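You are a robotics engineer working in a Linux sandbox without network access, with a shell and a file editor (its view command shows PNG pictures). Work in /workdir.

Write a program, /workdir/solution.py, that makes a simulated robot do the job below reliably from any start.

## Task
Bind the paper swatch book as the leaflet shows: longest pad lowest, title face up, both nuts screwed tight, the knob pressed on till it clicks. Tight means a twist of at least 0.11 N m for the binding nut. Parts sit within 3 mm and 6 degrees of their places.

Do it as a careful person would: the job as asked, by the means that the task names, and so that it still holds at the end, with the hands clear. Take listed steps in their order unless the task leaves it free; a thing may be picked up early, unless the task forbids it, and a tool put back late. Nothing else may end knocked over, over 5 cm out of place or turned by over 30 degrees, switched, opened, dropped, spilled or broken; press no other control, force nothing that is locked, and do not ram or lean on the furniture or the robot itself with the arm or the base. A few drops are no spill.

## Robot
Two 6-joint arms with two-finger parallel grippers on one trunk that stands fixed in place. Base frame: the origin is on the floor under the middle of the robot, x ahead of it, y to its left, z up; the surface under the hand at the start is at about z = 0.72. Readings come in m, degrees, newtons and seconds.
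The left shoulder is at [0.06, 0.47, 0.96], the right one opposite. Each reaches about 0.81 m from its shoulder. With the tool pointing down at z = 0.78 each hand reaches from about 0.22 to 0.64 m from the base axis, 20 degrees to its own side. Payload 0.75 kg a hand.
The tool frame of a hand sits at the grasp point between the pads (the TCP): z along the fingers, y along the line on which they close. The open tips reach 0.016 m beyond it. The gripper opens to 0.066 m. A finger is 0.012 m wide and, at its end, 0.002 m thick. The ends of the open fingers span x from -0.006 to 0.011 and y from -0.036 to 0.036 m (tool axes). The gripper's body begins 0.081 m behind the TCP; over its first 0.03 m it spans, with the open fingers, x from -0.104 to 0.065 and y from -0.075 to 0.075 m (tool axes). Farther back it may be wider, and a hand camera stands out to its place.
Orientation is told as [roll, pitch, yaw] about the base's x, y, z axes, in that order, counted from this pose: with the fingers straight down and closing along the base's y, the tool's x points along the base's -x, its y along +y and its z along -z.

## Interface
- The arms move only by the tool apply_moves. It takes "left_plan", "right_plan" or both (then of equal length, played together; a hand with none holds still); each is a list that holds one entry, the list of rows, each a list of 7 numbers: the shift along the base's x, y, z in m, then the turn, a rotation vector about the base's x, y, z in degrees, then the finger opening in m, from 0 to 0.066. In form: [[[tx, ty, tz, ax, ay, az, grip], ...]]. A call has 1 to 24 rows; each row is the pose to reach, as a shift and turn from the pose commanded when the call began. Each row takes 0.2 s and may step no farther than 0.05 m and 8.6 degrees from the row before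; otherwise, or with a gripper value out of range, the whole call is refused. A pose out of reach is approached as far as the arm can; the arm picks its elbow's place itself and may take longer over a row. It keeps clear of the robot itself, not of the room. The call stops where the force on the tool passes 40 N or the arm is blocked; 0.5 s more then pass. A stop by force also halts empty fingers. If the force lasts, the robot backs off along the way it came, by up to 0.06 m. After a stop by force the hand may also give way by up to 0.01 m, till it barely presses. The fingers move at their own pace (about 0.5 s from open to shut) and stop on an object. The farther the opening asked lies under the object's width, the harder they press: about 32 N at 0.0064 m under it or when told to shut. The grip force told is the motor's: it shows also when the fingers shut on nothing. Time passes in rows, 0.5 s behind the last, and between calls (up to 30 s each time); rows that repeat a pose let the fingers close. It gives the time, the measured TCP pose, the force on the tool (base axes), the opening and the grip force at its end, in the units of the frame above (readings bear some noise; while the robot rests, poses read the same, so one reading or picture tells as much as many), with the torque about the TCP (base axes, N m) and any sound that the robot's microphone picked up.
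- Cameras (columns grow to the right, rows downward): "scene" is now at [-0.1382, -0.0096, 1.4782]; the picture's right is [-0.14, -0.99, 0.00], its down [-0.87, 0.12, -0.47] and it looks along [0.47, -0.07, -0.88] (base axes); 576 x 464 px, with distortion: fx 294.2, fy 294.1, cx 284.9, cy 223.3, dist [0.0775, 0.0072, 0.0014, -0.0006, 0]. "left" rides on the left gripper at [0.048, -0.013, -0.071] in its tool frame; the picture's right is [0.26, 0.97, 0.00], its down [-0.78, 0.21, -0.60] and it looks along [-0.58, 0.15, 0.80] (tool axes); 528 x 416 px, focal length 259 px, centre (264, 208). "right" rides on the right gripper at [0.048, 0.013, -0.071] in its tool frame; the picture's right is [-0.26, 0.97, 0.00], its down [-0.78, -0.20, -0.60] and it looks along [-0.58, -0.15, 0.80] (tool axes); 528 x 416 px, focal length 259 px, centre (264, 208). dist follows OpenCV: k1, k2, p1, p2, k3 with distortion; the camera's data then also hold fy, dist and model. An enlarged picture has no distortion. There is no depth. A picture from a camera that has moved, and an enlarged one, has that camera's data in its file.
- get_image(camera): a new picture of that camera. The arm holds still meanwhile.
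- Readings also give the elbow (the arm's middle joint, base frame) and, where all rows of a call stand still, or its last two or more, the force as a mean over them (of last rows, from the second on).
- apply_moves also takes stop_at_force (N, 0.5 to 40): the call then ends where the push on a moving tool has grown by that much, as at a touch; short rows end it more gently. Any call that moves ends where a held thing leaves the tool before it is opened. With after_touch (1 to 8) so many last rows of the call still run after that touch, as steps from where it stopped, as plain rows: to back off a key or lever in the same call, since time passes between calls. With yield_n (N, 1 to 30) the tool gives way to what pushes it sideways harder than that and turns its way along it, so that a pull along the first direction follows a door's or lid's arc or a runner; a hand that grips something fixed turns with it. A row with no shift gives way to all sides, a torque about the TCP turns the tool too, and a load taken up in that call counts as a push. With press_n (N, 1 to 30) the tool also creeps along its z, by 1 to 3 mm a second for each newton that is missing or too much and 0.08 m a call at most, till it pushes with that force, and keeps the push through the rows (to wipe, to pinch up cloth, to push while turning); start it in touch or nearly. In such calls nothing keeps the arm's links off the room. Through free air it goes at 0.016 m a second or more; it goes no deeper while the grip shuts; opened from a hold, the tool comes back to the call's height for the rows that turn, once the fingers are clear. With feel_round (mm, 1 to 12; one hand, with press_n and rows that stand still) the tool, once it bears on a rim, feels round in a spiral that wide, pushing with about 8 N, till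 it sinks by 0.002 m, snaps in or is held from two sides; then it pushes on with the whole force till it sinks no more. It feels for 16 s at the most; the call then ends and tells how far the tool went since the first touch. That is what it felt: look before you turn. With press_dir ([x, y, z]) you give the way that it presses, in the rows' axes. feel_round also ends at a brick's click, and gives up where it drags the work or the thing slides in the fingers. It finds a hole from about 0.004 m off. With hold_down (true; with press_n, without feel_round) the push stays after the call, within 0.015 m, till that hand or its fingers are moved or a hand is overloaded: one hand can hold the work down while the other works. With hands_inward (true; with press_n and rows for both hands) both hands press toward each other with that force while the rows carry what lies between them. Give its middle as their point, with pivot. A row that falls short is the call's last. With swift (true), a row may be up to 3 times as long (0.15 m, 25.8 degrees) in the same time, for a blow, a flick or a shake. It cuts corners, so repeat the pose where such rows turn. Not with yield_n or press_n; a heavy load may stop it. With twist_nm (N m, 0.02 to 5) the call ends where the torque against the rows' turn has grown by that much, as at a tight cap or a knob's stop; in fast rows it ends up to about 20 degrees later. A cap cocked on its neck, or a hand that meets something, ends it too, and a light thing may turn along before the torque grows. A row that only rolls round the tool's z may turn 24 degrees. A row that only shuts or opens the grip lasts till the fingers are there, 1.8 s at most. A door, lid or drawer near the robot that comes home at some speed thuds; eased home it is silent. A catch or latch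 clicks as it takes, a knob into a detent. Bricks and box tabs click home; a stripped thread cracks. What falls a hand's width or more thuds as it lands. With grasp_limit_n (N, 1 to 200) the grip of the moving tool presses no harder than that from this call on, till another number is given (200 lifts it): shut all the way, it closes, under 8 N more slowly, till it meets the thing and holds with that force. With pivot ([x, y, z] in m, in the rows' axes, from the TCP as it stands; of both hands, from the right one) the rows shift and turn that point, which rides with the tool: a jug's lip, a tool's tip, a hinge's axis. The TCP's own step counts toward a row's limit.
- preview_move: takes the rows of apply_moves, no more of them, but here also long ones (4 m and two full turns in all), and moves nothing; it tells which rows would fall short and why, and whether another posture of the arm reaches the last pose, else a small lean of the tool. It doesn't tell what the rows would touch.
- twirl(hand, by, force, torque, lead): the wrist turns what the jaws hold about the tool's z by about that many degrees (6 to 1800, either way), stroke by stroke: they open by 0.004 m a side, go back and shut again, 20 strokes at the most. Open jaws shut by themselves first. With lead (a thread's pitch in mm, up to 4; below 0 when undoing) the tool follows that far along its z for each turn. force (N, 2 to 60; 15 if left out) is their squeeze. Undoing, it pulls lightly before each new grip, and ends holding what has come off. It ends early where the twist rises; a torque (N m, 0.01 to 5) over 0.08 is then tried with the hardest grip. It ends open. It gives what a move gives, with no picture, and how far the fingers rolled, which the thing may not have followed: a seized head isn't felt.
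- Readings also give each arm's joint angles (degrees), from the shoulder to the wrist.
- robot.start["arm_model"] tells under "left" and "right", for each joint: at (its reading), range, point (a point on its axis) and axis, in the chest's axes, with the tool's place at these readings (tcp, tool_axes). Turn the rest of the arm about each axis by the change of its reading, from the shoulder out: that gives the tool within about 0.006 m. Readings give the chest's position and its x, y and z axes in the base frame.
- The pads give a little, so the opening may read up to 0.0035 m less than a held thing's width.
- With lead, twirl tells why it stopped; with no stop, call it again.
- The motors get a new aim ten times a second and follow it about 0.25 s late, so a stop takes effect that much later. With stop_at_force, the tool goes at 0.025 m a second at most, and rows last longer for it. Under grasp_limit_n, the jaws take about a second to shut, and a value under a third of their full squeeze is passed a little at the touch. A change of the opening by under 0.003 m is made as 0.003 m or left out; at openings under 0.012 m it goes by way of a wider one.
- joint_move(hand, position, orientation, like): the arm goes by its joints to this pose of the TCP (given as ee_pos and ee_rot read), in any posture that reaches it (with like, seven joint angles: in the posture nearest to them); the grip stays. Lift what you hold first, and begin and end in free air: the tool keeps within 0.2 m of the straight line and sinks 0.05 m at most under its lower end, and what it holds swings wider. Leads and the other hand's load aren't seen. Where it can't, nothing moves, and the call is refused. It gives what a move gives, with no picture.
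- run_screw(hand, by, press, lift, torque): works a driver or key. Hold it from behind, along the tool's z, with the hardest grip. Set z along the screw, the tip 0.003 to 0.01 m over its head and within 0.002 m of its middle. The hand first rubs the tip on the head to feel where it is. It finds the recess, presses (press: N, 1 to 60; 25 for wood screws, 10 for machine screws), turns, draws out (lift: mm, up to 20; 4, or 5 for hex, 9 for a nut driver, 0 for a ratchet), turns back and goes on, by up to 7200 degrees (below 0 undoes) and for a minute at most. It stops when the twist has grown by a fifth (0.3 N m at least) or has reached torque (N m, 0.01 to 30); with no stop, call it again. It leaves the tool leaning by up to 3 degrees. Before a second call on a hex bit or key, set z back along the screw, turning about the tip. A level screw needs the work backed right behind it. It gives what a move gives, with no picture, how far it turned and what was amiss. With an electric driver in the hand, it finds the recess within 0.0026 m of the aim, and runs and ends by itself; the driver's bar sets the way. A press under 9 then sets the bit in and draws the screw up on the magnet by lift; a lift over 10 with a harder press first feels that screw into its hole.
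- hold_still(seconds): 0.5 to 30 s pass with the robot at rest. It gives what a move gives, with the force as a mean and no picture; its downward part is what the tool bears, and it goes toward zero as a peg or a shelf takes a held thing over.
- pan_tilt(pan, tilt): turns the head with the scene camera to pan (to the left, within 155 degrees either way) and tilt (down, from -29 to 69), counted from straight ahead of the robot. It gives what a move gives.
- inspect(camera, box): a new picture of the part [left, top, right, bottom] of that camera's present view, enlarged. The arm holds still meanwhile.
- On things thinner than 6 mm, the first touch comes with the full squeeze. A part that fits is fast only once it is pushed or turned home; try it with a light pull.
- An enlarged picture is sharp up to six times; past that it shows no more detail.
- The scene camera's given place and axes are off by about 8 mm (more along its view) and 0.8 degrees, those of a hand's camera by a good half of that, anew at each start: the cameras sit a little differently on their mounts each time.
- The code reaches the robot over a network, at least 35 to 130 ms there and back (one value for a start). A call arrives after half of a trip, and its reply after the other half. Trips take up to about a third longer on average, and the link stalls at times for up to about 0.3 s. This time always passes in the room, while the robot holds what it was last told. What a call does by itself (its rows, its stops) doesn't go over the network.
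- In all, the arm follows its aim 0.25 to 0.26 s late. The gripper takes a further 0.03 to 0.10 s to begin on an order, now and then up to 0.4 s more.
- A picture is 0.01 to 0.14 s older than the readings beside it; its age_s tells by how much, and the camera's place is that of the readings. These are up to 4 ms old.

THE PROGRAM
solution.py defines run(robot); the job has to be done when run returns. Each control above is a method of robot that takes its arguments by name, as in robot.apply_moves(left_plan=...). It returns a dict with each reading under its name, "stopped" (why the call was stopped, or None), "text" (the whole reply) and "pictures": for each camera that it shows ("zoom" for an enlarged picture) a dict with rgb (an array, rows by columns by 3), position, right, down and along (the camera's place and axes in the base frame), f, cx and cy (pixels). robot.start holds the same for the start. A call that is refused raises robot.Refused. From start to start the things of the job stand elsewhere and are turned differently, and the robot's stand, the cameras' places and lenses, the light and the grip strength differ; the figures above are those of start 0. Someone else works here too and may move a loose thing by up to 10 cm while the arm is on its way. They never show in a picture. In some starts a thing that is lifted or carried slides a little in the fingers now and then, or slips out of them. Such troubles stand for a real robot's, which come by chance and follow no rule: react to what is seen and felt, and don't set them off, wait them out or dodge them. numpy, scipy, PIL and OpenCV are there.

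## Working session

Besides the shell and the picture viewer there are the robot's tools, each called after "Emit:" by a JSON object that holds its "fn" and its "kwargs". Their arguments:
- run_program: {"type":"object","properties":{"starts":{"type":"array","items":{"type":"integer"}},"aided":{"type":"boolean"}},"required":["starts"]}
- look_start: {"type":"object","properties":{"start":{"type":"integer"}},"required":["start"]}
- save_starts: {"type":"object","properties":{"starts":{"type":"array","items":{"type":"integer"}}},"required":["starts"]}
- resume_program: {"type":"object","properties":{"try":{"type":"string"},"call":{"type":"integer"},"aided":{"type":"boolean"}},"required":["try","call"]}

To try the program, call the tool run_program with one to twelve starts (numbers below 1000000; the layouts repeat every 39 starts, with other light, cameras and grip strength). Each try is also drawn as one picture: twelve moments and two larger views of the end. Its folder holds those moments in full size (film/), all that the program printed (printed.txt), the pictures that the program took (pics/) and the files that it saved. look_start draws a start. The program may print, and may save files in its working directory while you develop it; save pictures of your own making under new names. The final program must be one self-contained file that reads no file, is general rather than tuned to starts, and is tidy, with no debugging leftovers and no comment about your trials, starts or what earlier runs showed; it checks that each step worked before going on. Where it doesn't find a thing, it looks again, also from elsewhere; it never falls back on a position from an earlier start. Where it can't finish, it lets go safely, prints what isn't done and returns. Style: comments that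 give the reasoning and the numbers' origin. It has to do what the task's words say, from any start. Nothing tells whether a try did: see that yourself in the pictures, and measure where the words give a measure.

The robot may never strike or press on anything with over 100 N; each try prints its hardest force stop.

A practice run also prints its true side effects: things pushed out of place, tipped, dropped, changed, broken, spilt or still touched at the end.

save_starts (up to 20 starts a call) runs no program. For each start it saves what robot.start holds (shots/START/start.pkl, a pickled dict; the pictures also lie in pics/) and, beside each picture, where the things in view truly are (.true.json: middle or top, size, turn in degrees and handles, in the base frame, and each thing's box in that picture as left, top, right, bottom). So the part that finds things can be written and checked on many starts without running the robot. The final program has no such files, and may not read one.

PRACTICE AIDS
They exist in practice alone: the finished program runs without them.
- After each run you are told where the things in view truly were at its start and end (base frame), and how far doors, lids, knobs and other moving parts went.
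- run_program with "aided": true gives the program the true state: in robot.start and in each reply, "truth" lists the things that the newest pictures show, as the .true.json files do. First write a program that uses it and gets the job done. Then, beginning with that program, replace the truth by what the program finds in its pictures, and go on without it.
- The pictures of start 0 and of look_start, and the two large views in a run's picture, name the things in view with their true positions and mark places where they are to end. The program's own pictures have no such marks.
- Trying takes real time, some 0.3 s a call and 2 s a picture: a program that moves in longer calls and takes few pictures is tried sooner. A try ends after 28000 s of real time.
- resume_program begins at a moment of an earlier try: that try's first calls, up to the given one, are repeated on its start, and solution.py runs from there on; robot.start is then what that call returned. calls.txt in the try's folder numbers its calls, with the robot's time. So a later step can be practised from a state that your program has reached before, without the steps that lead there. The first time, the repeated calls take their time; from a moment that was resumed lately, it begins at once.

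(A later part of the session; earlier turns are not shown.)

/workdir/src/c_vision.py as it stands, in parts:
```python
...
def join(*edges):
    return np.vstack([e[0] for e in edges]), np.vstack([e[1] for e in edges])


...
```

```bash
cd /workdir && cat src/c_vision.py src/d_survey.py src/z_dev.py dev/e9.py
```

```text
# ------------------------------------------------------------------------ outlines of the parts
# An outline is a function of the camera's place in the part's frame. It gives points on the edges
# that show from there, and the edges' directions. A sheet's frame and the book's have their origin
# between the holes, at the underside, with x toward the near end; a round part's is at its foot.

def join(*edges):
    return np.vstack([e[0] for e in edges]), np.vstack([e[1] for e in edges])


def line(a, b, step=3 * MM):
    a, b = np.array(a), np.array(b)
    n = max(2, int(np.linalg.norm(b - a) / step))
    return a + np.linspace(0, 1, n)[:, None] * (b - a), np.tile(unit(b - a), (n, 1))


def circle(x, y, z, r, n=16):
    a = np.arange(n) * 2 * np.pi / n
    return np.c_[x + r * np.cos(a), y + r * np.sin(a), np.full(n, z)], np.c_[-np.sin(a), np.cos(a), 0 * a]


def slab(eye, x0, x1, half, top, bottom):
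    """The sides of a slab, without its rounded corners: the lower edge where the side shows."""
    c = 4 * MM
    sides = [line((x0 + c, y, z), (x1 - c, y, z)) for y in (-half, half)
             for z in [bottom if eye[1] / y > 1 else top]]
    ends = [line((x, c - half, z), (x, half - c, z)) for x, shows in ((x0, eye[0] < x0), (x1, eye[0] > x1))
            for z in [bottom if shows else top]]
    return sides + ends


def silhouette(eye, profile, x=0.0, y=0.0, step=1.5 * MM):
    """The outline of a convex round body: the hull of its circles as seen from the eye."""
    points = np.vstack([circle(x, y, z, r, 48)[0] for r, z in profile])
    hull = points[cv2.convexHull(np.float32((points - eye)[:, :2] / (points - eye)[:, 2:]), returnPoints=False)[:, 0]]
    hull = np.vstack([hull, hull[0]])
    length = np.r_[0, np.cumsum(np.linalg.norm(np.diff(hull, axis=0), axis=1))]
    at = np.arange(0, length[-1], step)
    here, ahead, behind = (np.transpose([np.interp(at + d, length, c, period=length[-1]) for c in hull.T])
                           for d in (0, step / 3, -step / 3))
    return here, unit(ahead - behind)


def sheet_outline(length, thick):
    def outline(eye):
        return join(*slab(eye, HEAD - length, HEAD, WIDTH / 2, thick, 0),
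                    *(circle(0, y, thick, HOLE_R) for y in (-HOLE_Y, HOLE_Y)))
    return outline


def back_outline(eye):
    return join(*slab(eye, HEAD - BACK_LENGTH, HEAD, WIDTH / 2, BACK_TOP, BACK_TOP),
                *slab(eye, JIG_X - JIG_HALF[0], JIG_X + JIG_HALF[0], JIG_HALF[1], JIG_TOP, 0))


def stud_outline(eye, x, y, top, radius, length):
    """The upper `length` of a post or of the pin; both end in a chamfer of 1 mm."""
    points, ways = silhouette(eye, [(radius, top - length), (radius, top - MM), (radius - MM, top)], x, y, 0.6 * MM)
    keep = points[:, 2] > top - length + 0.1 * MM
    return join((points[keep], ways[keep]), circle(x, y, top, radius - MM))


def posts_outline(eye):
    return join(*(stud_outline(eye, 0, y, POST_TOP, 2.55 * MM, 6 * MM) for y in (-HOLE_Y, HOLE_Y)))


def pin_outline(eye):
    return stud_outline(eye, PIN_X, 0, PIN_TOP, 2.8 * MM, PIN_TOP - BACK_TOP)


def nut_outline(eye):
    return join(silhouette(eye, NUT), circle(0, 0, NUT[-1, 1], NUT_BORE, 24))


def knob_outline(eye):
    head, (points, ways) = silhouette(eye, KNOB_HEAD, step=MM), silhouette(eye, KNOB_NECK, step=MM)
    # Of the neck only that shows which the head does not cover.
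    level = KNOB_HEAD[2]
    crossing = points + (eye - points) * ((level[1] - points[:, 2]) / (eye[2] - points[:, 2]))[:, None]
    shows = np.linalg.norm(crossing[:, :2], axis=1) > level[0] + 0.5 * MM
    return join(head, (points[shows], ways[shows]))


# ------------------------------------------------------------------------------------ pictures

class View:
    """A hand camera's picture. Its pose follows the arm's calibration, also a later one."""

    def __init__(self, arm, picture):
        self.arm, self.q, self.rgb = arm, arm.q, picture["rgb"]
        self.f, self.centre = picture["f"], np.array([picture["cx"], picture["cy"]])
        self.size = np.array(self.rgb.shape[1::-1])
        self.zoom = self.f / arm.robot.start["pictures"][arm.name]["f"]
        self.opening = arm.reading("grip_width")
        # The square root evens out the grain, and the edges' strength in light and shade.
        self.tones = cv2.GaussianBlur(np.sqrt(self.rgb.astype(np.float32) + 4), (0, 0), 0.7)

    @property
    def camera(self):
        return self.arm.tool_at(self.q) @ self.arm.mount

    def pixels(self, in_camera):
        return self.centre + self.f * in_camera[..., :2] / np.maximum(in_camera[..., 2:], 5 * MM)

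    def project(self, points):
        return self.pixels(self.camera.inv()(points))

    def clear(self, pixels, margin=1.0 * MM):
        """Which pixels lie in the picture and beside the fingers."""
        mask = np.ones(self.rgb.shape[:2], np.uint8)
        for side in (-1, 1):
            corners = finger_points(self.opening, side, (0, 66 * MM))
            corners = np.vstack([corners, corners[4:] + (-25 * MM, side * 6 * MM, 0)])   # its base bulges
            hull = cv2.convexHull(np.int32(self.pixels(self.arm.mount.inv()(corners))))
            cv2.fillConvexPoly(mask, hull, 0)
            cv2.polylines(mask, [hull], True, 0, 1 + int(2 * margin * self.f / 0.1))
        return self.sample(mask, pixels, cv2.INTER_NEAREST) > 0

    @staticmethod
    def sample(image, pixels, how=cv2.INTER_LINEAR):
        at = np.float32(np.clip(pixels, -9999, 9999) - 0.5).reshape(len(pixels), -1, 2)
        return cv2.remap(image, at, None, how).reshape(pixels.shape[:-1] + image.shape[2:])

    def edges(self, pose, outline, reach):
        """Look across the outline, up to `reach` to either side, for the edges in the picture.

        Gives the outline's points in view, the pixels found, their normals and which are real.
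        """
        to_camera = self.camera.inv() @ pose
        points, ways = outline(to_camera.inv().p)
        pixels = self.pixels(to_camera(points))
        keep = self.clear(pixels) & np.all((pixels > 5) & (pixels < self.size - 5), axis=1)
        points, pixels = points[keep], pixels[keep]
        if not keep.any():
            return points, pixels, pixels, np.zeros(0, bool)
        along = unit(self.pixels(to_camera(points + 0.1 * MM * ways[keep])) - pixels)
        normal = along[:, ::-1] * (1, -1)
        reach = max(1.5, reach * self.f / np.median(to_camera(points)[:, 2]))
        steps = np.arange(-reach - 2, reach + 2, 0.5)
        across = pixels[:, None] + steps[:, None] * normal[:, None]
        profile = sum(self.sample(self.tones, across + k * along[:, None]) for k in (-1, 0, 1)) / 3
        slope = 2 * np.linalg.norm(gaussian_filter1d(profile, 1.2 * self.zoom ** 0.4, axis=1, order=1), axis=2)
        peaks = slope[:, 1:-1] * (slope[:, 1:-1] >= np.maximum(slope[:, :-2], slope[:, 2:]))
        best = np.argmax(np.sqrt(peaks) * np.exp(-0.7 * (steps[1:-1] / reach) ** 2), axis=1)
        rows = np.arange(len(points))
        low, top, high = (slope[rows, best + k] for k in range(3))
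        offset = steps[best + 1] + 0.25 * (low - high) / np.minimum(low - 2 * top + high, -1e-6)
        real = peaks[rows, best] > 0.16 / self.zoom ** 0.3           # grain and cork stay under this
        return points, pixels + np.clip(offset, -reach - 2, reach + 2)[:, None] * normal, normal, real


def misses(view, pose, points, pixels, normal):
    """How far the found edges lie from the outline, in pixels of the plain picture."""
    return np.sum((view.project(pose(points)) - pixels) * normal, axis=1) / view.zoom ** 0.6


def support(views, pose, outline):
    """The share of the outline in view that lies on edges, and the share that is in view."""
    on_edge = in_view = 0
    for view in views:
        points, pixels, normal, real = view.edges(pose, outline, 0.5 * MM)
        on_edge += np.sum(real & (np.abs(misses(view, pose, points, pixels, normal)) < 0.9))
        in_view += len(points)
    return on_edge / max(in_view, 1), in_view / len(outline(pose.inv()(views[0].camera.p))[0]) / len(views)


def fit(views, pose, outline, doubt, reach=3 * MM):
    """Move the outline onto the edges in the views, searching less widely in each round.

    `doubt` tells how far the pose may be off: a shift along the base's axes, then a turn about them.
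    """
    start, change, doubt = pose, np.zeros(6), np.maximum(doubt, 1e-7)
    for search in np.geomspace(reach, 0.4 * MM, 5):
        found = [(view, *view.edges(pose, outline, search)) for view in views]
        for _ in range(3):
            H, b = np.diag(1 / doubt ** 2), -change / doubt ** 2
            for view, points, pixels, normal, real in found:
                if not real.any():
                    continue
                camera, world = view.camera, pose(points)
                local = camera.inv()(world)
                per_mm = view.f / local[:, 2] / view.zoom ** 0.6
                shift = per_mm[:, None] * np.c_[normal, -np.sum(normal * local[:, :2], 1) / local[:, 2]] @ camera.R.T
                J = np.c_[shift, np.cross(world - pose.p, shift)]
                miss = misses(view, pose, points, pixels, normal)
                # Edges are good to about half a pixel; the far-off ones belong to something else.
                weight = real / 0.5 ** 2 / (1 + (miss / np.maximum(0.5, per_mm * search / 3)) ** 2)
                H, b = H + J.T * weight @ J, b - J.T * weight @ miss
            change = change + np.linalg.solve(H, b)
            pose = Pose(start.p + change[:3], rot(change[3:]) @ start.R)
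    return pose


def doubt_of(across, height, yaw=0.0, tilt=0.0):
    return np.array([across, across, height, tilt, tilt, yaw])


class Plan:
    """The views redrawn from straight above, for things at height z, in 1 mm pixels.

    `field` holds each pixel's edge direction as a doubled angle, which is the same for a step up
    and a step down; weak edges count less. Edges at other heights blur out between the views.
    """
    CORNER, SHAPE = np.array([0.16, -0.68]), (620, 1260)             # all that the arms can reach

    def __init__(self, views, z):
        self.z = z
        grid = self.place(np.stack(np.mgrid[:self.SHAPE[0], :self.SHAPE[1]], -1))
        self.field, self.weight = np.zeros(self.SHAPE, np.complex64), np.zeros(self.SHAPE, np.float32)
        for view in views:
            pixels, rays = view.project(grid), grid - view.camera.p
            steep = np.float32(-unit(rays)[..., 2])
            seen = cv2.erode(np.uint8(view.clear(pixels, 4 * MM) & (steep > 0.55)), np.ones((5, 5)))
            tones = cv2.GaussianBlur(view.sample(view.tones, pixels), (0, 0), 0.5)
            slope = (cv2.Sobel(tones, cv2.CV_32F, 0, 1) + 1j * cv2.Sobel(tones, cv2.CV_32F, 1, 0)) / 8
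            weight = seen * steep ** 4
            self.field += weight * np.sum(slope ** 2, 2) / (np.sum(np.abs(slope) ** 2, 2) + 0.25 ** 2)
            self.weight += weight
        self.field /= self.weight + 0.02

    def place(self, cells):
        xy = self.CORNER + np.asarray(cells) * MM
        return np.concatenate([xy, np.full(xy.shape[:-1] + (1,), self.z)], -1)

    def match(self, points, ways):
        """For each place, how well the edges there agree with this outline (1 at best)."""
        size = int(np.abs(points[:, :2]).max() / MM) + 2
        kernel = np.zeros((2 * size + 1,) * 2, np.complex64)
        np.add.at(kernel, tuple(np.int32(np.round(points[:, :2] / MM)).T + size), -(ways[:, 0] + 1j * ways[:, 1]) ** 2)
        kernel /= len(points)
        return sum(cv2.filter2D(np.ascontiguousarray(part(self.field)), -1, np.ascontiguousarray(part(kernel)))
                   for part in (np.real, np.imag))

    def peaks(self, score, least):
        """Where the score has its peaks, best first."""
        cells = np.argwhere((score == maximum_filter(score, 9)) & (score > least))
        cells = cells[np.all((cells > 1) & (cells < np.array(self.SHAPE) - 2), axis=1)]
        cells = cells[np.argsort(-score[tuple(cells.T)])]
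        slopes = [(score[tuple((cells + d).T)], score[tuple((cells - d).T)]) for d in ((1, 0), (0, 1))]
        fine = [(a - b) / 2 / np.maximum(2 * score[tuple(cells.T)] - a - b, 1e-6) for a, b in slopes]
        return self.place(cells + np.transpose(fine))

    def rings(self, radius, least):
        return self.peaks(self.match(*circle(0, 0, 0, radius, 64)), least)

    def hole_pairs(self, least):
        holes = self.rings(HOLE_R, least)[:80]
        return [(a, b) for a, b in itertools.combinations(holes, 2)
                if abs(np.linalg.norm(a - b) - 2 * HOLE_Y) < 3.5 * MM]


# ------------------------------------------------------------------- calibrating, finding things

def on_plane(view, pixels, z):
    camera = view.camera
    rays = np.c_[(pixels - view.centre) / view.f, np.ones(len(pixels))] @ camera.R.T
    return camera.p + rays * ((z - camera.p[2]) / rays[:, 2:])


def calibrate(arms, views):
    """Fit both arms' calibration so that all views agree on the sheets' holes; gives the board's height."""
    level = TABLE_Z + BOARD_THICK + RISER_TOP + SHEETS[0][2]
    # What the task tells of the errors: degrees in the joints, 0.5 degrees and 5 mm in the mount.
    doubt = np.r_[np.tile(np.r_[[2 * DEG] * 6, [0.4 * DEG] * 3, [4 * MM] * 3], 2), 5 * MM]

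    def apply(x):
        arms[0].calibration, arms[1].calibration = x[:12].copy(), x[12:24].copy()
        return np.vstack([on_plane(view, pixels, level + x[24]) for view, pixels in sights]).reshape(-1, 2, 3)[..., :2]

    def residuals(x):
        holes = apply(x)
        apart = np.linalg.norm(holes[:, 0] - holes[:, 1], axis=1) - 2 * HOLE_Y
        scatter = holes - np.tensordot(same / same.sum(1, keepdims=True), holes, 1)
        return np.r_[scatter.ravel(), apart, 0.3 * MM * x / doubt] / MM

    x = np.zeros(25)
    for radii in ((40 * MM, 20 * MM), (8 * MM, 3 * MM)):
        sights = [(view, view.project(np.array(sorted(pair, key=lambda hole: hole[1] + 0.3 * hole[0]))))
                  for view in views for pair in Plan([view], level + x[24]).hole_pairs(0.5)]
        if len(sights) < 20:
            raise Trouble("too few sheets in view to calibrate the cameras by")
        for radius in radii:
            middles = apply(x).mean(1)
            same = np.linalg.norm(middles[:, None] - middles, axis=2) < radius
            x = least_squares(residuals, x, loss="soft_l1", f_scale=radius / MM / 15, x_scale=doubt, max_nfev=20).x
        apply(x)
    return TABLE_Z + BOARD_THICK + x[24]


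import pickle, traceback
class Logger:
    def __init__(s, robot):
        s.r = robot; s.start = robot.start; s.Refused = robot.Refused; s.log = [dict(fn='start', reply=robot.start)]
    def __getattr__(s, fn):
        def call(**k):
            try: r = getattr(s.r, fn)(**k)
            except s.Refused as e:
                s.log.append(dict(fn=fn, k=k, reply={}, refused=str(e))); raise
            s.log.append(dict(fn=fn, k=k, reply=r)); return r
        return call
    def save(s):
        for e in s.log:
            r = e['reply'] = dict(e['reply'])
            r['pictures'] = {n: dict(p, rgb=cv2.imencode('.png', p['rgb'])[1]) for n, p in r.get('pictures', {}).items() if n != 'scene'}
        pickle.dump(s.log, open('log.pkl', 'wb'))
_run = run
def run(robot):
    global LOG
    LOG = Logger(robot)
    try: _run(LOG)
    finally: LOG.save()
SURVEY = [(0.34, 0.32, 0.90, 0, 0, False), (0.36, 0.28, 0.88, 100, 0, False), (0.37, 0.08, 0.91, 5, 18, True),
          (0.42, 0.20, 0.82, 0, 10, True), (0.48, 0.10, 0.90, 12, 30, True), (0.58, 0.22, 0.89, 8, 32, True), (0.47, 0.26, 0.92, 0, 28, True), (0.52, 0.40, 0.90, -8, 28, True), (0.37, 0.36, 0.91, -12, 15, True)]
def run(robot):
    arms=[Arm(robot,h) for h in('left','right')]
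    for a in arms: a.go(hand_pose((.3,.4*a.side,.93),0,0,False))
    for a in arms:
        for x,y,z,h,l,c in SURVEY:
            t=hand_pose((x,y*a.side,z),-h*a.side*DEG,l*DEG,c)
            if not a.reaches(t): print('no',x,y,a.joints_for(t)/DEG); continue
            a.go(t); a.look()
        a.go(hand_pose((.3,.4*a.side,.93),0,0,False))
```

```bash
cd /workdir && cat dev/replay.py dev/t1.py dev/sheet.py; cat dev/devcal.py
```

```text
import pickle,sys,glob,time
for f in sorted(glob.glob('/workdir/src/[a-y]_*.py')): exec(compile(open(f).read(),f,'exec'))
np.set_printoptions(precision=2,suppress=True,linewidth=200)
class Fake:
    class Refused(Exception): pass
    def __init__(s,d):
        d=glob.glob('/workdir/runs/'+d+'*')[0] if not d.startswith('/') else d
        s.L=pickle.load(open(d+'/log.pkl','rb')); s.i=0
        for e in s.L:
            for p in e['reply'].get('pictures',{}).values(): p['rgb']=cv2.imdecode(p['rgb'],1)
        s.start=s.L[0]['reply']
    def __getattr__(s,fn):
        def call(**k):
            s.i+=1; e=s.L[s.i]; assert e['fn']==fn,(s.i,e['fn'],fn)
            if 'refused' in e: raise s.Refused(e['refused'])
            return e['reply']
        return call
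def views_of(F,arms,upto=10**9):
    V=[]
    for i,e in enumerate(F.L[1:upto],1):
        r=e['reply']
        if 'left_ee_pos' in r:
            for a in arms.values(): a.take_readings(r)
        if e['fn'] in('get_image','inspect'):
            v=View(arms[e['k']['camera']],list(r['pictures'].values())[0]); v.n=i; v.truth=r.get('truth'); V.append(v)
    return V
def truth_of(F,upto=45):
    T={}
    for e in F.L[:upto]:
        for t in e['reply'].get('truth',[]): T[(t['name'],tuple(t['centre']))]=t
    return list(T.values())
def overlay(v,items,s=1):
    im=cv2.resize(v.rgb,None,fx=s,fy=s,interpolation=cv2.INTER_CUBIC)
    for pose,ol in items:
        P,px,n,real=v.edges(pose,ol,.5*MM)
        if not len(P): continue
        ok=real&(np.abs(misses(v,pose,P,px,n))<.9)
        for u,k in zip(v.project(pose(P)),ok): cv2.circle(im,(int((u[0]*s-.5)*16),int((u[1]*s-.5)*16)),14,(0,255,0) if k else (255,0,255),-1,cv2.LINE_AA,4)
    return im
def save(ims,cols=3,name='/workdir/v.png'):
    h,w=ims[0].shape[:2]; W=np.zeros((h*((len(ims)+cols-1)//cols),w*min(cols,len(ims)),3),np.uint8)
    for i,m in enumerate(ims): W[h*(i//cols):h*(i//cols)+m.shape[0],w*(i%cols):w*(i%cols)+m.shape[1]]=m
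    cv2.imwrite(name,W[...,::-1])
exec(open('/workdir/dev/replay.py').read())
for d in sys.argv[1:]:
    F=Fake(d); arms={h:Arm(F,h) for h in('left','right')}; V=views_of(F,arms,45); t0=time.time()
    z=calibrate(list(arms.values()),V); print(d,'z',round(z,5),'t',round(time.time()-t0,1))
    for a in arms.values(): print('  ',a.calibration[:9]/DEG,a.calibration[9:]/MM)
    T=[t for t in truth_of(F) if t['name'] in('swatch pad','front cover','spine strip')]
    for a in arms.values():
        E=[]
        for t in T:
            L=t['size'][1]; th=t['size'][2]; ol=sheet_outline(L,th); p0=flat(t['centre'][0]+L/2-HEAD,t['centre'][1],.739)
            for v in V:
                if v.arm is not a or v.camera.p[2]-.74>.35: continue
                if support([v],p0,ol)[1]<.9 or np.linalg.norm((v.camera.p-p0.p)[:2])>.25: continue
                p=fit([v],p0,ol,doubt_of(.01,.01,.1,.003),4*MM); E.append(np.r_[(p.p-p0.p)/MM,p.yaw/DEG,support([v],p,ol)[0]])
        E=np.array(E); print('  ',a.name,len(E),'med',np.median(E,0),'mad',1.48*np.median(np.abs(E-np.median(E,0)),0),'minsup',np.sort(E[:,4])[:3])
import sys,glob,os
from PIL import Image,ImageDraw
def sheet(files,out,cols=3,scale=1.0):
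    w,h=int(528*scale),int(416*scale)
    W=Image.new('RGB',(w*min(cols,len(files)),h*((len(files)+cols-1)//cols)))
    for i,f in enumerate(files):
        im=Image.open(f).convert('RGB').resize((w,h),Image.LANCZOS); ImageDraw.Draw(im).text((4,4),os.path.basename(f),fill='cyan')
        W.paste(im,(w*(i%cols),h*(i//cols)))
    W.save(out)
if __name__=='__main__':
    d=sys.argv[1]; lo,hi=int(sys.argv[2]),int(sys.argv[3]); cols=int(sys.argv[4]) if len(sys.argv)>4 else 3; sc=float(sys.argv[5]) if len(sys.argv)>5 else 1
    fs=sorted([f for f in glob.glob(d+'/pics/*.png') if lo<=int(os.path.basename(f).split('_')[0])<=hi],key=lambda f:int(os.path.basename(f).split('_')[0]))
    print(len(fs)); sheet(fs,'/workdir/v.png',cols,sc)
import numpy as np, cv2
from scipy.spatial.transform import Rotation as Rot
from scipy.optimize import least_squares
from scipy.ndimage import gaussian_filter1d
def camR(p):
    u,_,v=np.linalg.svd(np.array([p['right'],p['down'],p['along']]).T); return u@v
def prj(p,R,t,X):
    d=(X-t)@R
    return np.stack([p['cx']+p['f']*d[...,0]/d[...,2],p['cy']+p['f']*d[...,1]/d[...,2]],-1)
def seg(a,b,n):
    a,b=np.array(a,float),np.array(b,float); s=np.linspace(0.06,0.94,n)[:,None]
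    return a+(b-a)*s,np.tile((b-a)/np.linalg.norm(b-a),(n,1))
def circ(c,r,n,a0=0,a1=2*np.pi):
    a=a0+(np.arange(n)+.5)/n*(a1-a0)
    return np.array(c)+r*np.stack([np.cos(a),np.sin(a),0*a],1),np.stack([-np.sin(a),np.cos(a),0*a],1)
def rect(c,hx,hy,z,step=0.004):
    q=[(c[0]+a*hx,c[1]+b*hy,z) for a,b in[(1,-1),(1,1),(-1,1),(-1,-1)]]
    return cat([seg(q[i],q[(i+1)%4],12 if i%2==0 else 25) for i in range(4)])
def cat(L): return np.vstack([l[0] for l in L]),np.vstack([l[1] for l in L])
def feat(p):
    if 'F' not in p: p['F']=cv2.GaussianBlur(np.sqrt(p['rgb'].astype(np.float32)+4),(0,0),0.7)
    return p['F']
def search(p,uv,n,reach):
    t=np.arange(-reach-2,reach+2.01,0.5); tg=np.stack([-n[:,1],n[:,0]],1)
    pr=0
    for k in(-1.5,0,1.5):
        Q=(uv[:,None]+k*tg[:,None]+t[None,:,None]*n[:,None]-0.5).astype(np.float32)
        pr=pr+cv2.remap(feat(p),Q[...,0],Q[...,1],cv2.INTER_LINEAR,borderMode=cv2.BORDER_REPLICATE)/3
    g=np.linalg.norm(gaussian_filter1d(pr,1.2,axis=1,order=1),axis=2)*2
    pk=np.zeros_like(g); pk[:,1:-1]=g[:,1:-1]*((g[:,1:-1]>=g[:,:-2])&(g[:,1:-1]>g[:,2:]))
    i=np.clip(np.argmax(pk*np.exp(-.5*(t/reach)**2*2),1),1,len(t)-2); a=np.arange(len(uv))
    d=t[i]+0.5*0.5*(g[a,i-1]-g[a,i+1])/np.minimum(g[a,i-1]-2*g[a,i]+g[a,i+1],-1e-6)
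    ok=(pk[a,i]>0.15)&(uv>3).all(1)&(uv<[525,413]).all(1)
    return d,ok
def draw(p,uv,ok=None,s=2):
    im=cv2.resize(p['rgb'],None,fx=s,fy=s,interpolation=cv2.INTER_CUBIC)
    for i,q in enumerate(uv):
        if np.all(np.abs(q)<2000): cv2.circle(im,(int((q[0]*s-.5)*16),int((q[1]*s-.5)*16)),20,(0,255,0) if ok is None or ok[i] else (255,0,255),-1,cv2.LINE_AA,4)
    return im
def save(name,ims,cols=2):
    h,w=ims[0].shape[:2]; W=np.zeros((h*((len(ims)+cols-1)//cols),w*min(cols,len(ims)),3),np.uint8)
    for i,m in enumerate(ims): W[h*(i//cols):h*(i//cols)+m.shape[0],w*(i%cols):w*(i%cols)+m.shape[1]]=m
    cv2.imwrite(name,W[...,::-1])
PADS=[(142,-49,222),(134,-53,-134),(126,-57,-310),(118,-61,310),(110,-65,134),(102,-69,-222),(94,113,310),(86,117,134),(78,121,-222)]
G0=dict(Lo=97,Wo=37,zj=6,Li=86.5,Wi=26.5,e=11,s=15.5,rh=3.4)
def model(g,o,cam):
    """clean top edges (side face turned away) and bottom edges (side face seen)"""
    g={k:v/1000 for k,v in g.items()}; E=[]
    def add(PT,ztop,zbot,sign=1):
        Pp,T=PT; Pp=Pp.copy(); n=sign*np.stack([T[:,1],-T[:,0],0*T[:,0]],1)
        Pp[:,2]=ztop; E.append((Pp,T,n,np.full(len(T),ztop-zbot)))
    for l,x,y in PADS:
        c=o+[x/1000,y/1000,0]
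        add(rect(c,l/2000,.026,0),o[2]+.014,o[2]+.010)
        for sg in(-1,1): add(circ(c+[l/2000-g['e'],sg*g['s'],0],g['rh'],16),o[2]+.014,o[2]+.010,-1)
    add(rect(o,g['Lo'],g['Wo'],0),o[2]+g['zj'],o[2])
    add(rect(o,g['Li'],g['Wi'],0),o[2]+g['zj'],o[2]+g['zj'],-1)
    Pp,T,n,th=[np.concatenate([e[i] for e in E]) for i in range(4)]
    facing=((cam-Pp)*n).sum(1)
    return Pp,T,facing,th
def fingermask(p,full):
    g=full['rgb'].max(2); m=cv2.morphologyEx((g<55).astype(np.uint8),cv2.MORPH_OPEN,np.ones((7,7)))
    m[:130]=0
    m=cv2.dilate(m,np.ones((13,13)))
    return m
def pose(x,p): return Rot.from_rotvec(x[:3]).as_matrix()@camR(p),p['position']+x[3:]
def match(g,o,x,pics,reach):
    out=[]; R,t=pose(x,pics[0]); Pp,T,fc,th=model(g,o,t); m=fingermask(pics[0],pics[0])
    u0=prj(pics[0],R,t,Pp); ui=np.clip(u0,0,[527,415]).astype(int)
    vis=((Pp-t)@R[:,2]>0.02)&(m[ui[:,1],ui[:,0]]==0)&((fc<0)|(th==0))
    for p in pics:
        uv=prj(p,R,t,Pp); i=np.where(vis&(uv>3).all(1)&(uv<[525,413]).all(1))[0]
        if not len(i): continue
        uv=uv[i]; d=prj(p,R,t,Pp[i]+1e-4*T[i])-uv; d/=np.linalg.norm(d,axis=1)[:,None]; n=np.stack([d[:,1],-d[:,0]],1)
        dd,ok=search(p,uv,n,reach*(p['f']/259)**.7)
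        out.append((p,i[ok],(uv+dd[:,None]*n)[ok],n[ok]))
    return out
def resid(Pp,x,M):
    R,t=pose(x,M[0][0])
    return np.concatenate([((prj(p,R,t,Pp[i])-q)*n).sum(1)/(p['f']/259)**.5 for p,i,q,n in M])
def fitpose(g,o,x,pics,reaches=(14,9,6,4,2.5,1.5,1.5)):
    Pp=model(g,o,o)[0]
    for r in reaches:
        M=match(g,o,x,pics,r)
        x=least_squares(lambda x:np.r_[resid(Pp,x,M),x[:3]/0.05,x[3:]/.02],x,loss='cauchy',f_scale=max(.3,r/4)).x
    return x,M

G0={'Lo':98.2,'Wo':38.65,'zj':4.47,'Li':86.85,'Wi':27.13,'e':12.1,'s':14.95,'rh':3.05}
def things(x,name): return [t for t in x.last['truth'] if t['name']==name]
def devcal(a,o):
    sg=-a.K.sign; bx,by=o[:2]; D=[]; Pp=model(G0,o,o)[0]; prev=None
    y0=np.clip(by+.2*sg,*sorted([.1*sg,.4*sg]))
    for px,py,pz,yaw,th,fl in [(.40,y0,.9,0,0,0),(.36,y0,.9,100,0,0),(.42,y0,.92,20*sg,15,1),(.5,y0,.86,5*sg,25,1),(.44,y0-.1*sg,.86,-10*sg,20,1),(.42,y0,.82,10*sg,10,1)]:
        if yaw==100: yaw=-100*sg
        a.go([px,py,pz],lean(yaw,th,fl)); a.x.call('hold_still',seconds=.5); p=a.pic('cal'); best=None
        for x0 in ([prev] if prev is not None else [])+[np.r_[i,j,0,0,0,.003] for i in(0,-.05,.05) for j in(0,-.05,.05)]:
            x,M=fitpose(G0,o,x0,[p]); r=resid(Pp,x,M); sc=(np.abs(r)<.7).sum()
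            if best is None or sc>best[0]: best=(sc,x,len(r))
            if sc>.9*len(r) and sc>100: break
        prev=best[1]
        if best[0]>.85*best[2]: D.append((p['q'],*pose(best[1],p)))
    def f(v):
        out=[]
        for q,R,t in D:
            Rc,tc=a.cam(q,v); out+=[deg(logm(Rc@R.T))*3,(tc+Rc[:,2]*.13-t-R[:,2]*.13)*1000]
        return np.r_[np.ravel(out),v[:6]*4,v[6:9]*20,v[9:]*50]
    r=least_squares(f,np.zeros(12)); a.cal=r.x; print(a.h,len(D),'cal',deg(r.x[:9]).round(2),(r.x[9:]*1000).round(1),np.std(r.fun).round(2))
def begin(robot):
    x=X(robot); A={h:Arm(x,h) for h in('left','right')}
    c=things(x,'posted back cover')[0]['centre']; o=np.r_[c[:2],.729]; x.log[0]['o']=o
    A['left'].go([.3,.38,.98],DOWN); A['right'].go([.33,-.35,.98],DOWN)
    return x,A,o
def tcp(tip,R): return np.array(tip)-R[:,2]*.016
def st(a,msg=''):
    p,R=a.pose(); print(a.x.n,msg,'tip',((p+R[:,2]*.016)*1000).round(1),'w',a.get('grip_width'),a.get('finger_force'),'F',a.get('ft_force'),'T',a.get('ft_torque'))
```

```bash
cd /workdir && python3 dev/sheet.py runs/018_start20 0 100 4 0.8; ls runs/018_start20 runs/018_start20/pics | head -80; cat runs/018_start20/calls.txt | tail -5
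```

```text
21
runs/018_start20:
calls.txt
film
film.png
log.pkl
pics
printed.txt
solution.py

runs/018_start20/pics:
000_left.json
000_left.png
000_right.json
000_right.png
000_scene.json
000_scene.png
005_left.json
005_left.png
007_left.json
007_left.png
009_left.json
009_left.png
012_left.json
012_left.png
014_left.json
014_left.png
016_left.json
016_left.png
018_left.json
018_left.png
021_left.json
021_left.png
023_left.json
023_left.png
027_right.json
027_right.png
029_right.json
029_right.png
031_right.json
031_right.png
034_right.json
034_right.png
036_right.json
036_right.png
038_right.json
038_right.png
040_right.json
040_right.png
043_right.json
043_right.png
045_right.json
045_right.png
36 31.9 s joint_move
37 32.0 s get_image
38 33.3 s joint_move
39 33.4 s get_image
40 36.2 s joint_move
```

View /workdir/v.png

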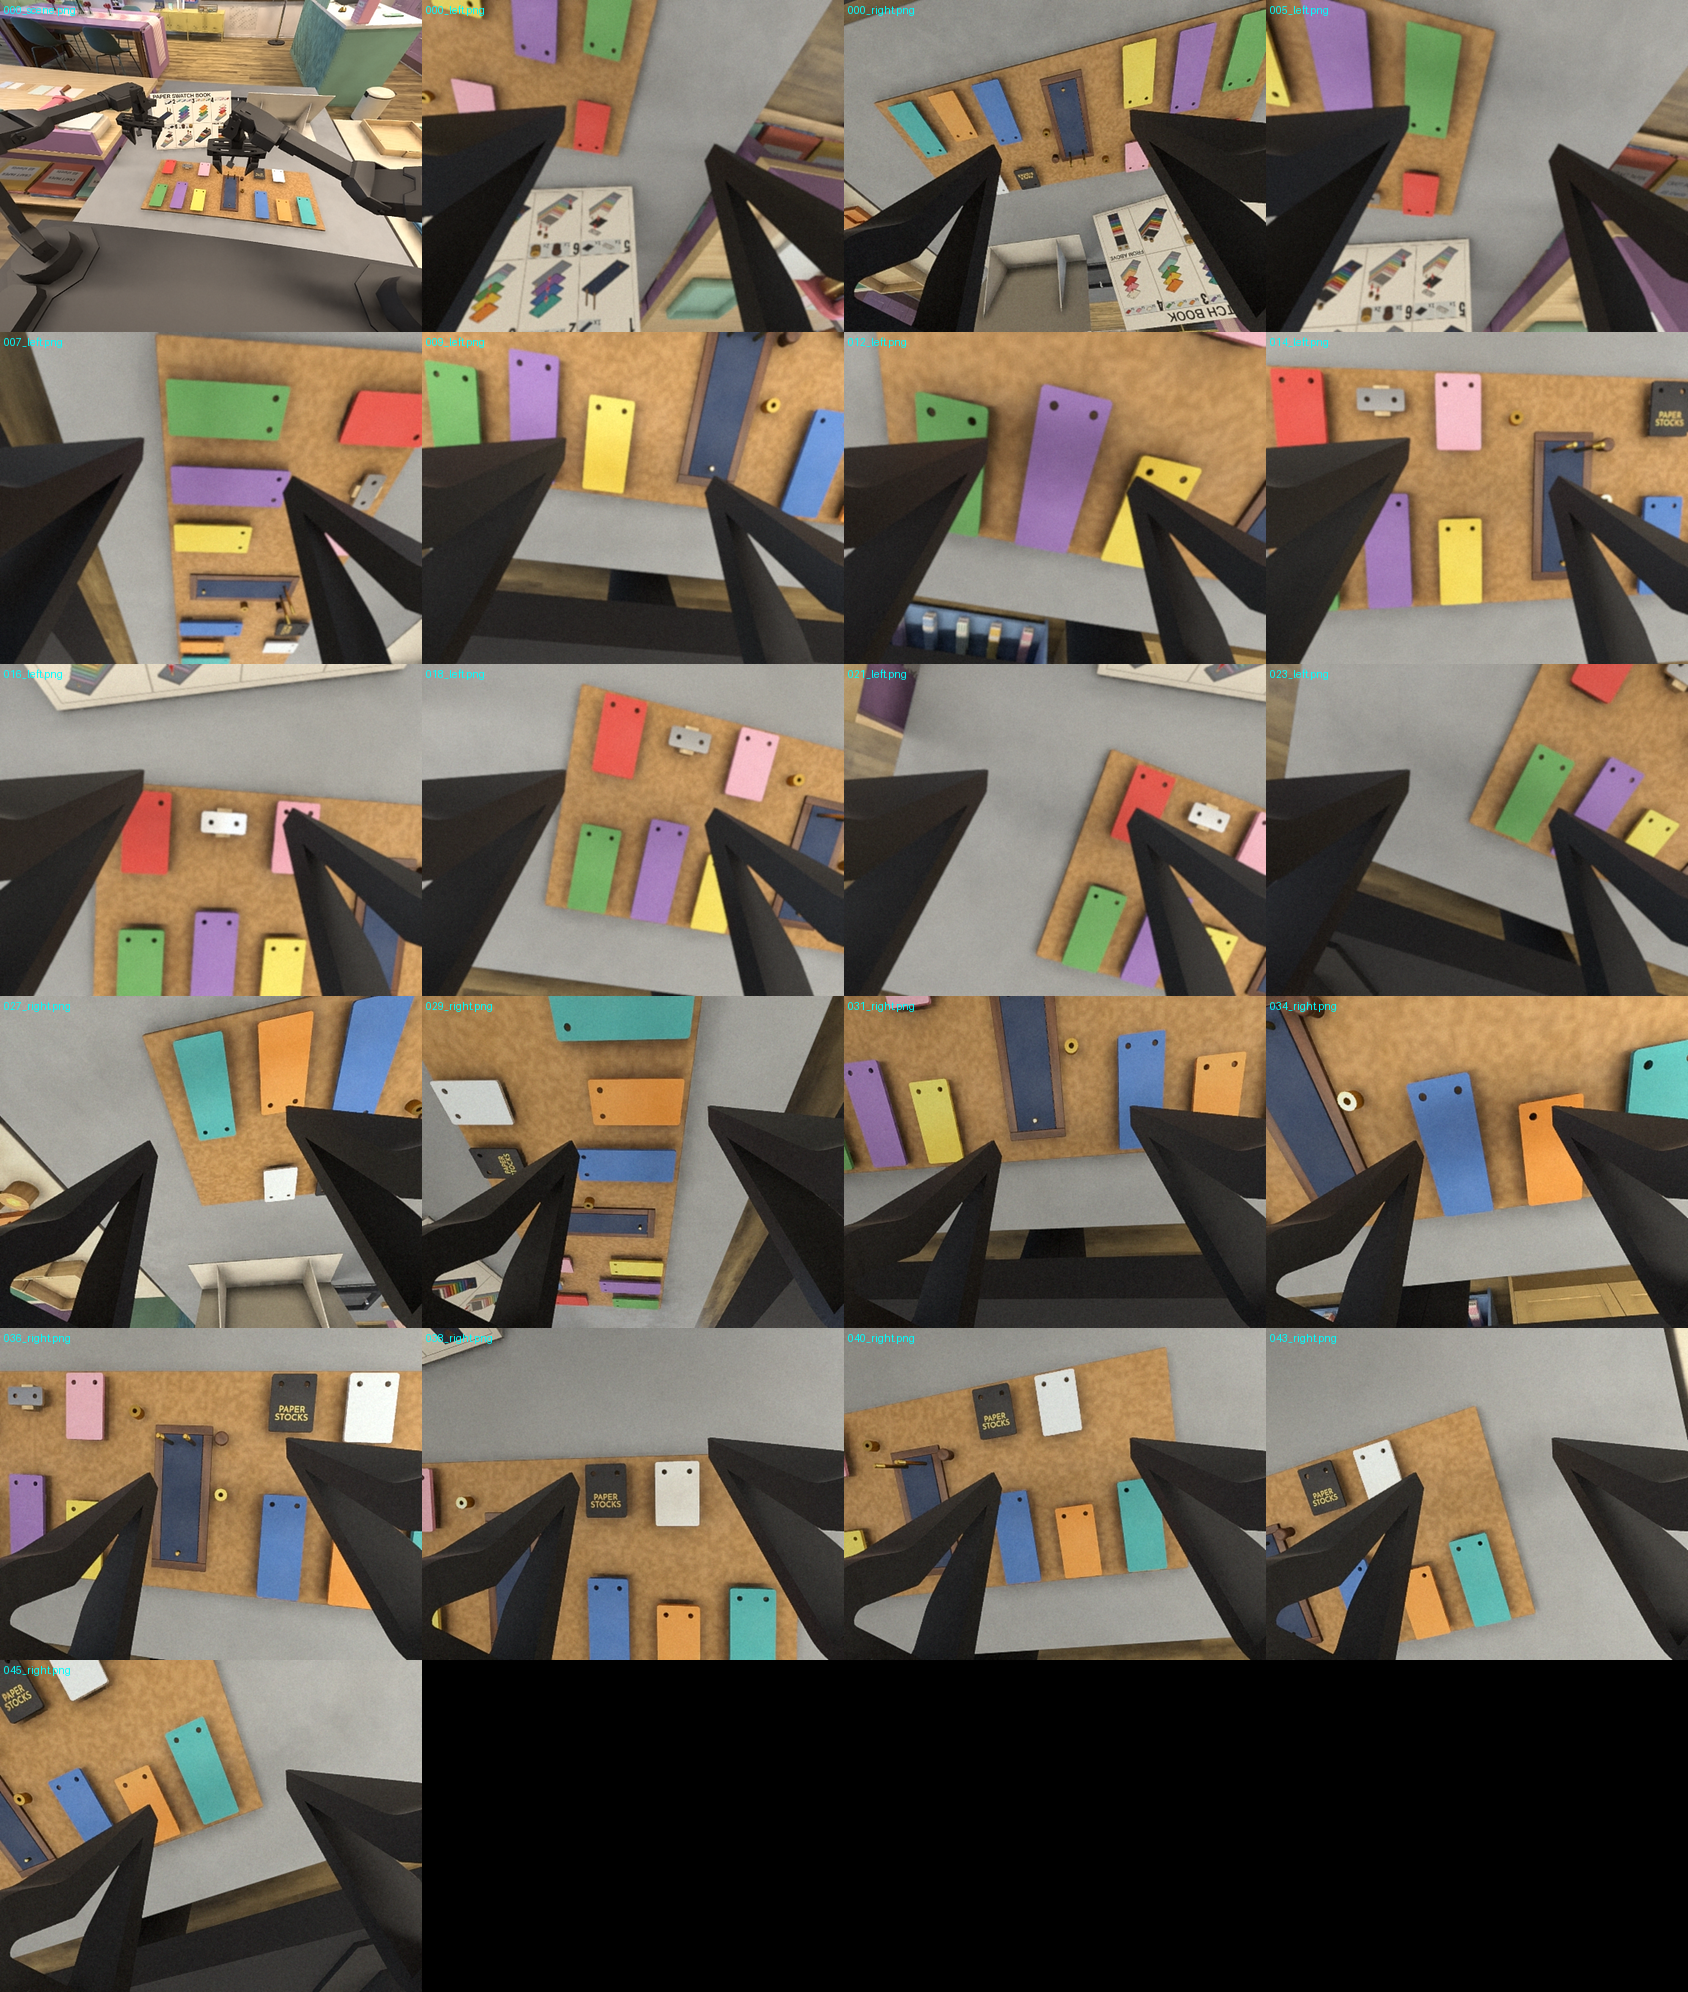

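View /workdir/start0/pics/000_scene.png

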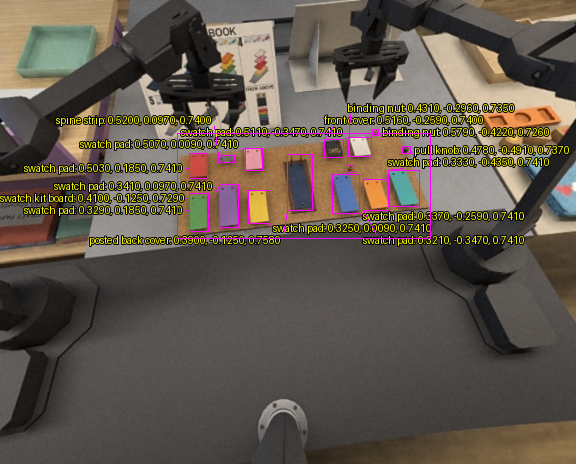

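```bash
cd /workdir && ls shots | wc -l && python3 - <<'E'
import json,glob,pickle
for s in range(39):
    T={}
    for f in glob.glob(f'shots/{s}/pics/*.true.json')+glob.glob(f'shots/{s}/*.true.json'):
        d=json.load(open(f))
        d=d if isinstance(d,list) else d.get('things',d)
        for t in d: T[(t['name'],tuple(t.get('centre',t.get('top',[]))))]=t
    b=[k[1] for k in T if k[0]=='posted back cover']
    if not b: print(s,'no book'); continue
    b=b[0]
    print(s,b[:2],' '.join('%s(%d,%d|%d,%d,%d)'%(k[0][-4:],k[1][0]*1e3,k[1][1]*1e3,(k[1][0]-b[0])*1e3,(k[1][1]-b[1])*1e3,k[1][2]*1e3) for k in T if k[0] in('binding nut','pull knob')))
E
ls runs/011_start10/pics | grep png | tr '\n' ' '
```

```text
39
0 (0.39, -0.125)  nut(431,-296|40,-170,735)  nut(579,-422|188,-297,726) knob(478,-491|87,-366,737)
1 (0.39, -0.075)  nut(580,118|189,193,726)  nut(497,-80|106,-5,735) knob(579,-269|188,-194,728)
2 (0.39, -0.075)  nut(444,-341|53,-266,735)  nut(579,124|188,199,726)
3 no book
4 (0.39, -0.075)  nut(576,197|185,272,726)  nut(633,-105|243,-30,726)
5 (0.39, -0.075)  nut(593,43|202,118,726)  nut(650,-186|260,-111,726) knob(410,-275|19,-200,737)
6 (0.39, -0.125)  nut(587,9|196,134,726)  nut(580,-196|189,-71,726) knob(426,-457|35,-332,737)
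7 (0.39, -0.075)  nut(593,-136|202,-61,726)  nut(576,201|185,276,726) knob(401,-137|11,-62,737)
8 (0.39, -0.075)  nut(585,109|194,184,726)  nut(415,-143|24,-67,735) knob(575,-57|184,17,728)
9 (0.44, -0.125)  nut(569,-163|128,-38,735)  nut(564,-44|123,81,735)
10 (0.39, -0.175)  nut(614,-121|223,53,726)  nut(591,-67|200,107,726) knob(513,-540|123,-365,737)
11 (0.39, -0.175)  nut(483,26|92,200,735)  nut(584,-72|193,103,726) knob(483,-525|92,-350,737)
12 (0.39, -0.075)  nut(498,314|107,389,726)  nut(473,108|82,183,735) knob(577,-70|186,4,728)
13 (0.44, -0.075)  nut(462,-334|22,-259,735)  nut(659,-206|219,-131,726) knob(443,-467|3,-392,728)
14 (0.39, -0.075)  nut(614,-192|223,-117,726)  nut(456,112|66,187,735) knob(425,-154|34,-79,737)
15 (0.39, -0.075)  nut(505,-137|114,-62,735)  nut(408,51|17,126,735) knob(602,-81|211,-6,728)
16 (0.39, -0.075)  nut(500,-80|109,-5,735) knob(406,-467|16,-392,728)
17 (0.39, -0.075)  nut(612,-105|221,-30,726)  nut(605,66|214,141,726) knob(610,-164|219,-89,728)
18 (0.39, -0.075)  nut(586,220|195,295,726)  nut(395,-270|5,-195,735) knob(417,-150|26,-75,737)
19 (0.39, -0.075)  nut(451,-220|61,-145,735)  nut(420,-144|29,-68,735) knob(462,-150|72,-75,737)
20 (0.44, -0.025)  nut(450,-79|10,-54,735)  nut(553,39|113,64,735) knob(521,-76|81,-51,737)
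21 (0.44, -0.075)  nut(510,114|70,189,735)  nut(470,-277|29,-202,735) knob(487,-143|46,-67,737)
22 (0.44, -0.125)  nut(679,-139|239,-14,726)  nut(539,-193|99,-68,735) knob(490,-485|49,-360,737)
23 (0.44, -0.125)  nut(491,133|50,258,735)  nut(636,-395|196,-270,726)
24 (0.39, -0.075)  nut(580,164|189,239,726)  nut(385,-132|-5,-57,735) knob(538,-437|148,-362,737)
25 (0.44, -0.125)  nut(488,-330|47,-205,735)  nut(483,-180|42,-54,735) knob(573,-420|132,-295,737)
26 (0.44, -0.025)  nut(645,239|205,264,726)  nut(597,-308|156,-283,735)
27 (0.39, -0.125)  nut(428,-338|37,-213,735)  nut(501,-148|110,-22,735) knob(510,-459|120,-334,737)
28 (0.39, -0.075)  nut(593,133|202,208,726)  nut(600,90|209,164,726) knob(637,-220|247,-145,728)
29 (0.44, -0.125)  nut(571,-99|130,25,735) knob(490,-257|49,-132,737)
30 (0.44, -0.125)  nut(471,-332|30,-207,735)  nut(626,-257|186,-132,726)
31 (0.44, -0.075)  nut(629,-47|189,27,726)  nut(477,-291|36,-215,735) knob(560,-364|120,-289,737)
32 (0.39, -0.075)  nut(624,-83|234,-8,726)  nut(598,-220|207,-145,726) knob(512,-386|122,-311,737)
33 (0.44, -0.025)  nut(502,-196|62,-171,735)  nut(486,-340|45,-315,735) knob(628,-325|188,-300,728)
34 (0.44, -0.125)  nut(573,-120|132,5,735)  nut(646,-218|206,-93,726)
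35 (0.39, -0.075)  nut(644,-261|254,-186,726)  nut(551,-96|161,-21,735) knob(418,-314|27,-239,737)
36 (0.44, -0.025)  nut(657,100|217,125,726)  nut(567,-40|126,-15,735)
37 (0.44, -0.125)  nut(442,-179|2,-53,735)  nut(629,-266|189,-141,726) knob(476,-444|35,-319,737)
38 (0.39, -0.175)  nut(577,72|186,247,726) knob(484,-253|93,-78,737)
000_left.png 000_right.png 000_scene.png 006_right.png 009_right.png 013_right.png 017_right.png 021_right.png 025_right.png 027_right.png 036_right.png 039_right.png 041_right.png 043_right.png 054_right.png 056_right.png 067_right.png 070_right.png 074_right.png 076_right.png 079_right.png 080_zoom.png 
```

```bash
cd /workdir && python3 dev/sheet.py runs/011_start10 25 80 4 0.9
```

```text
14
```

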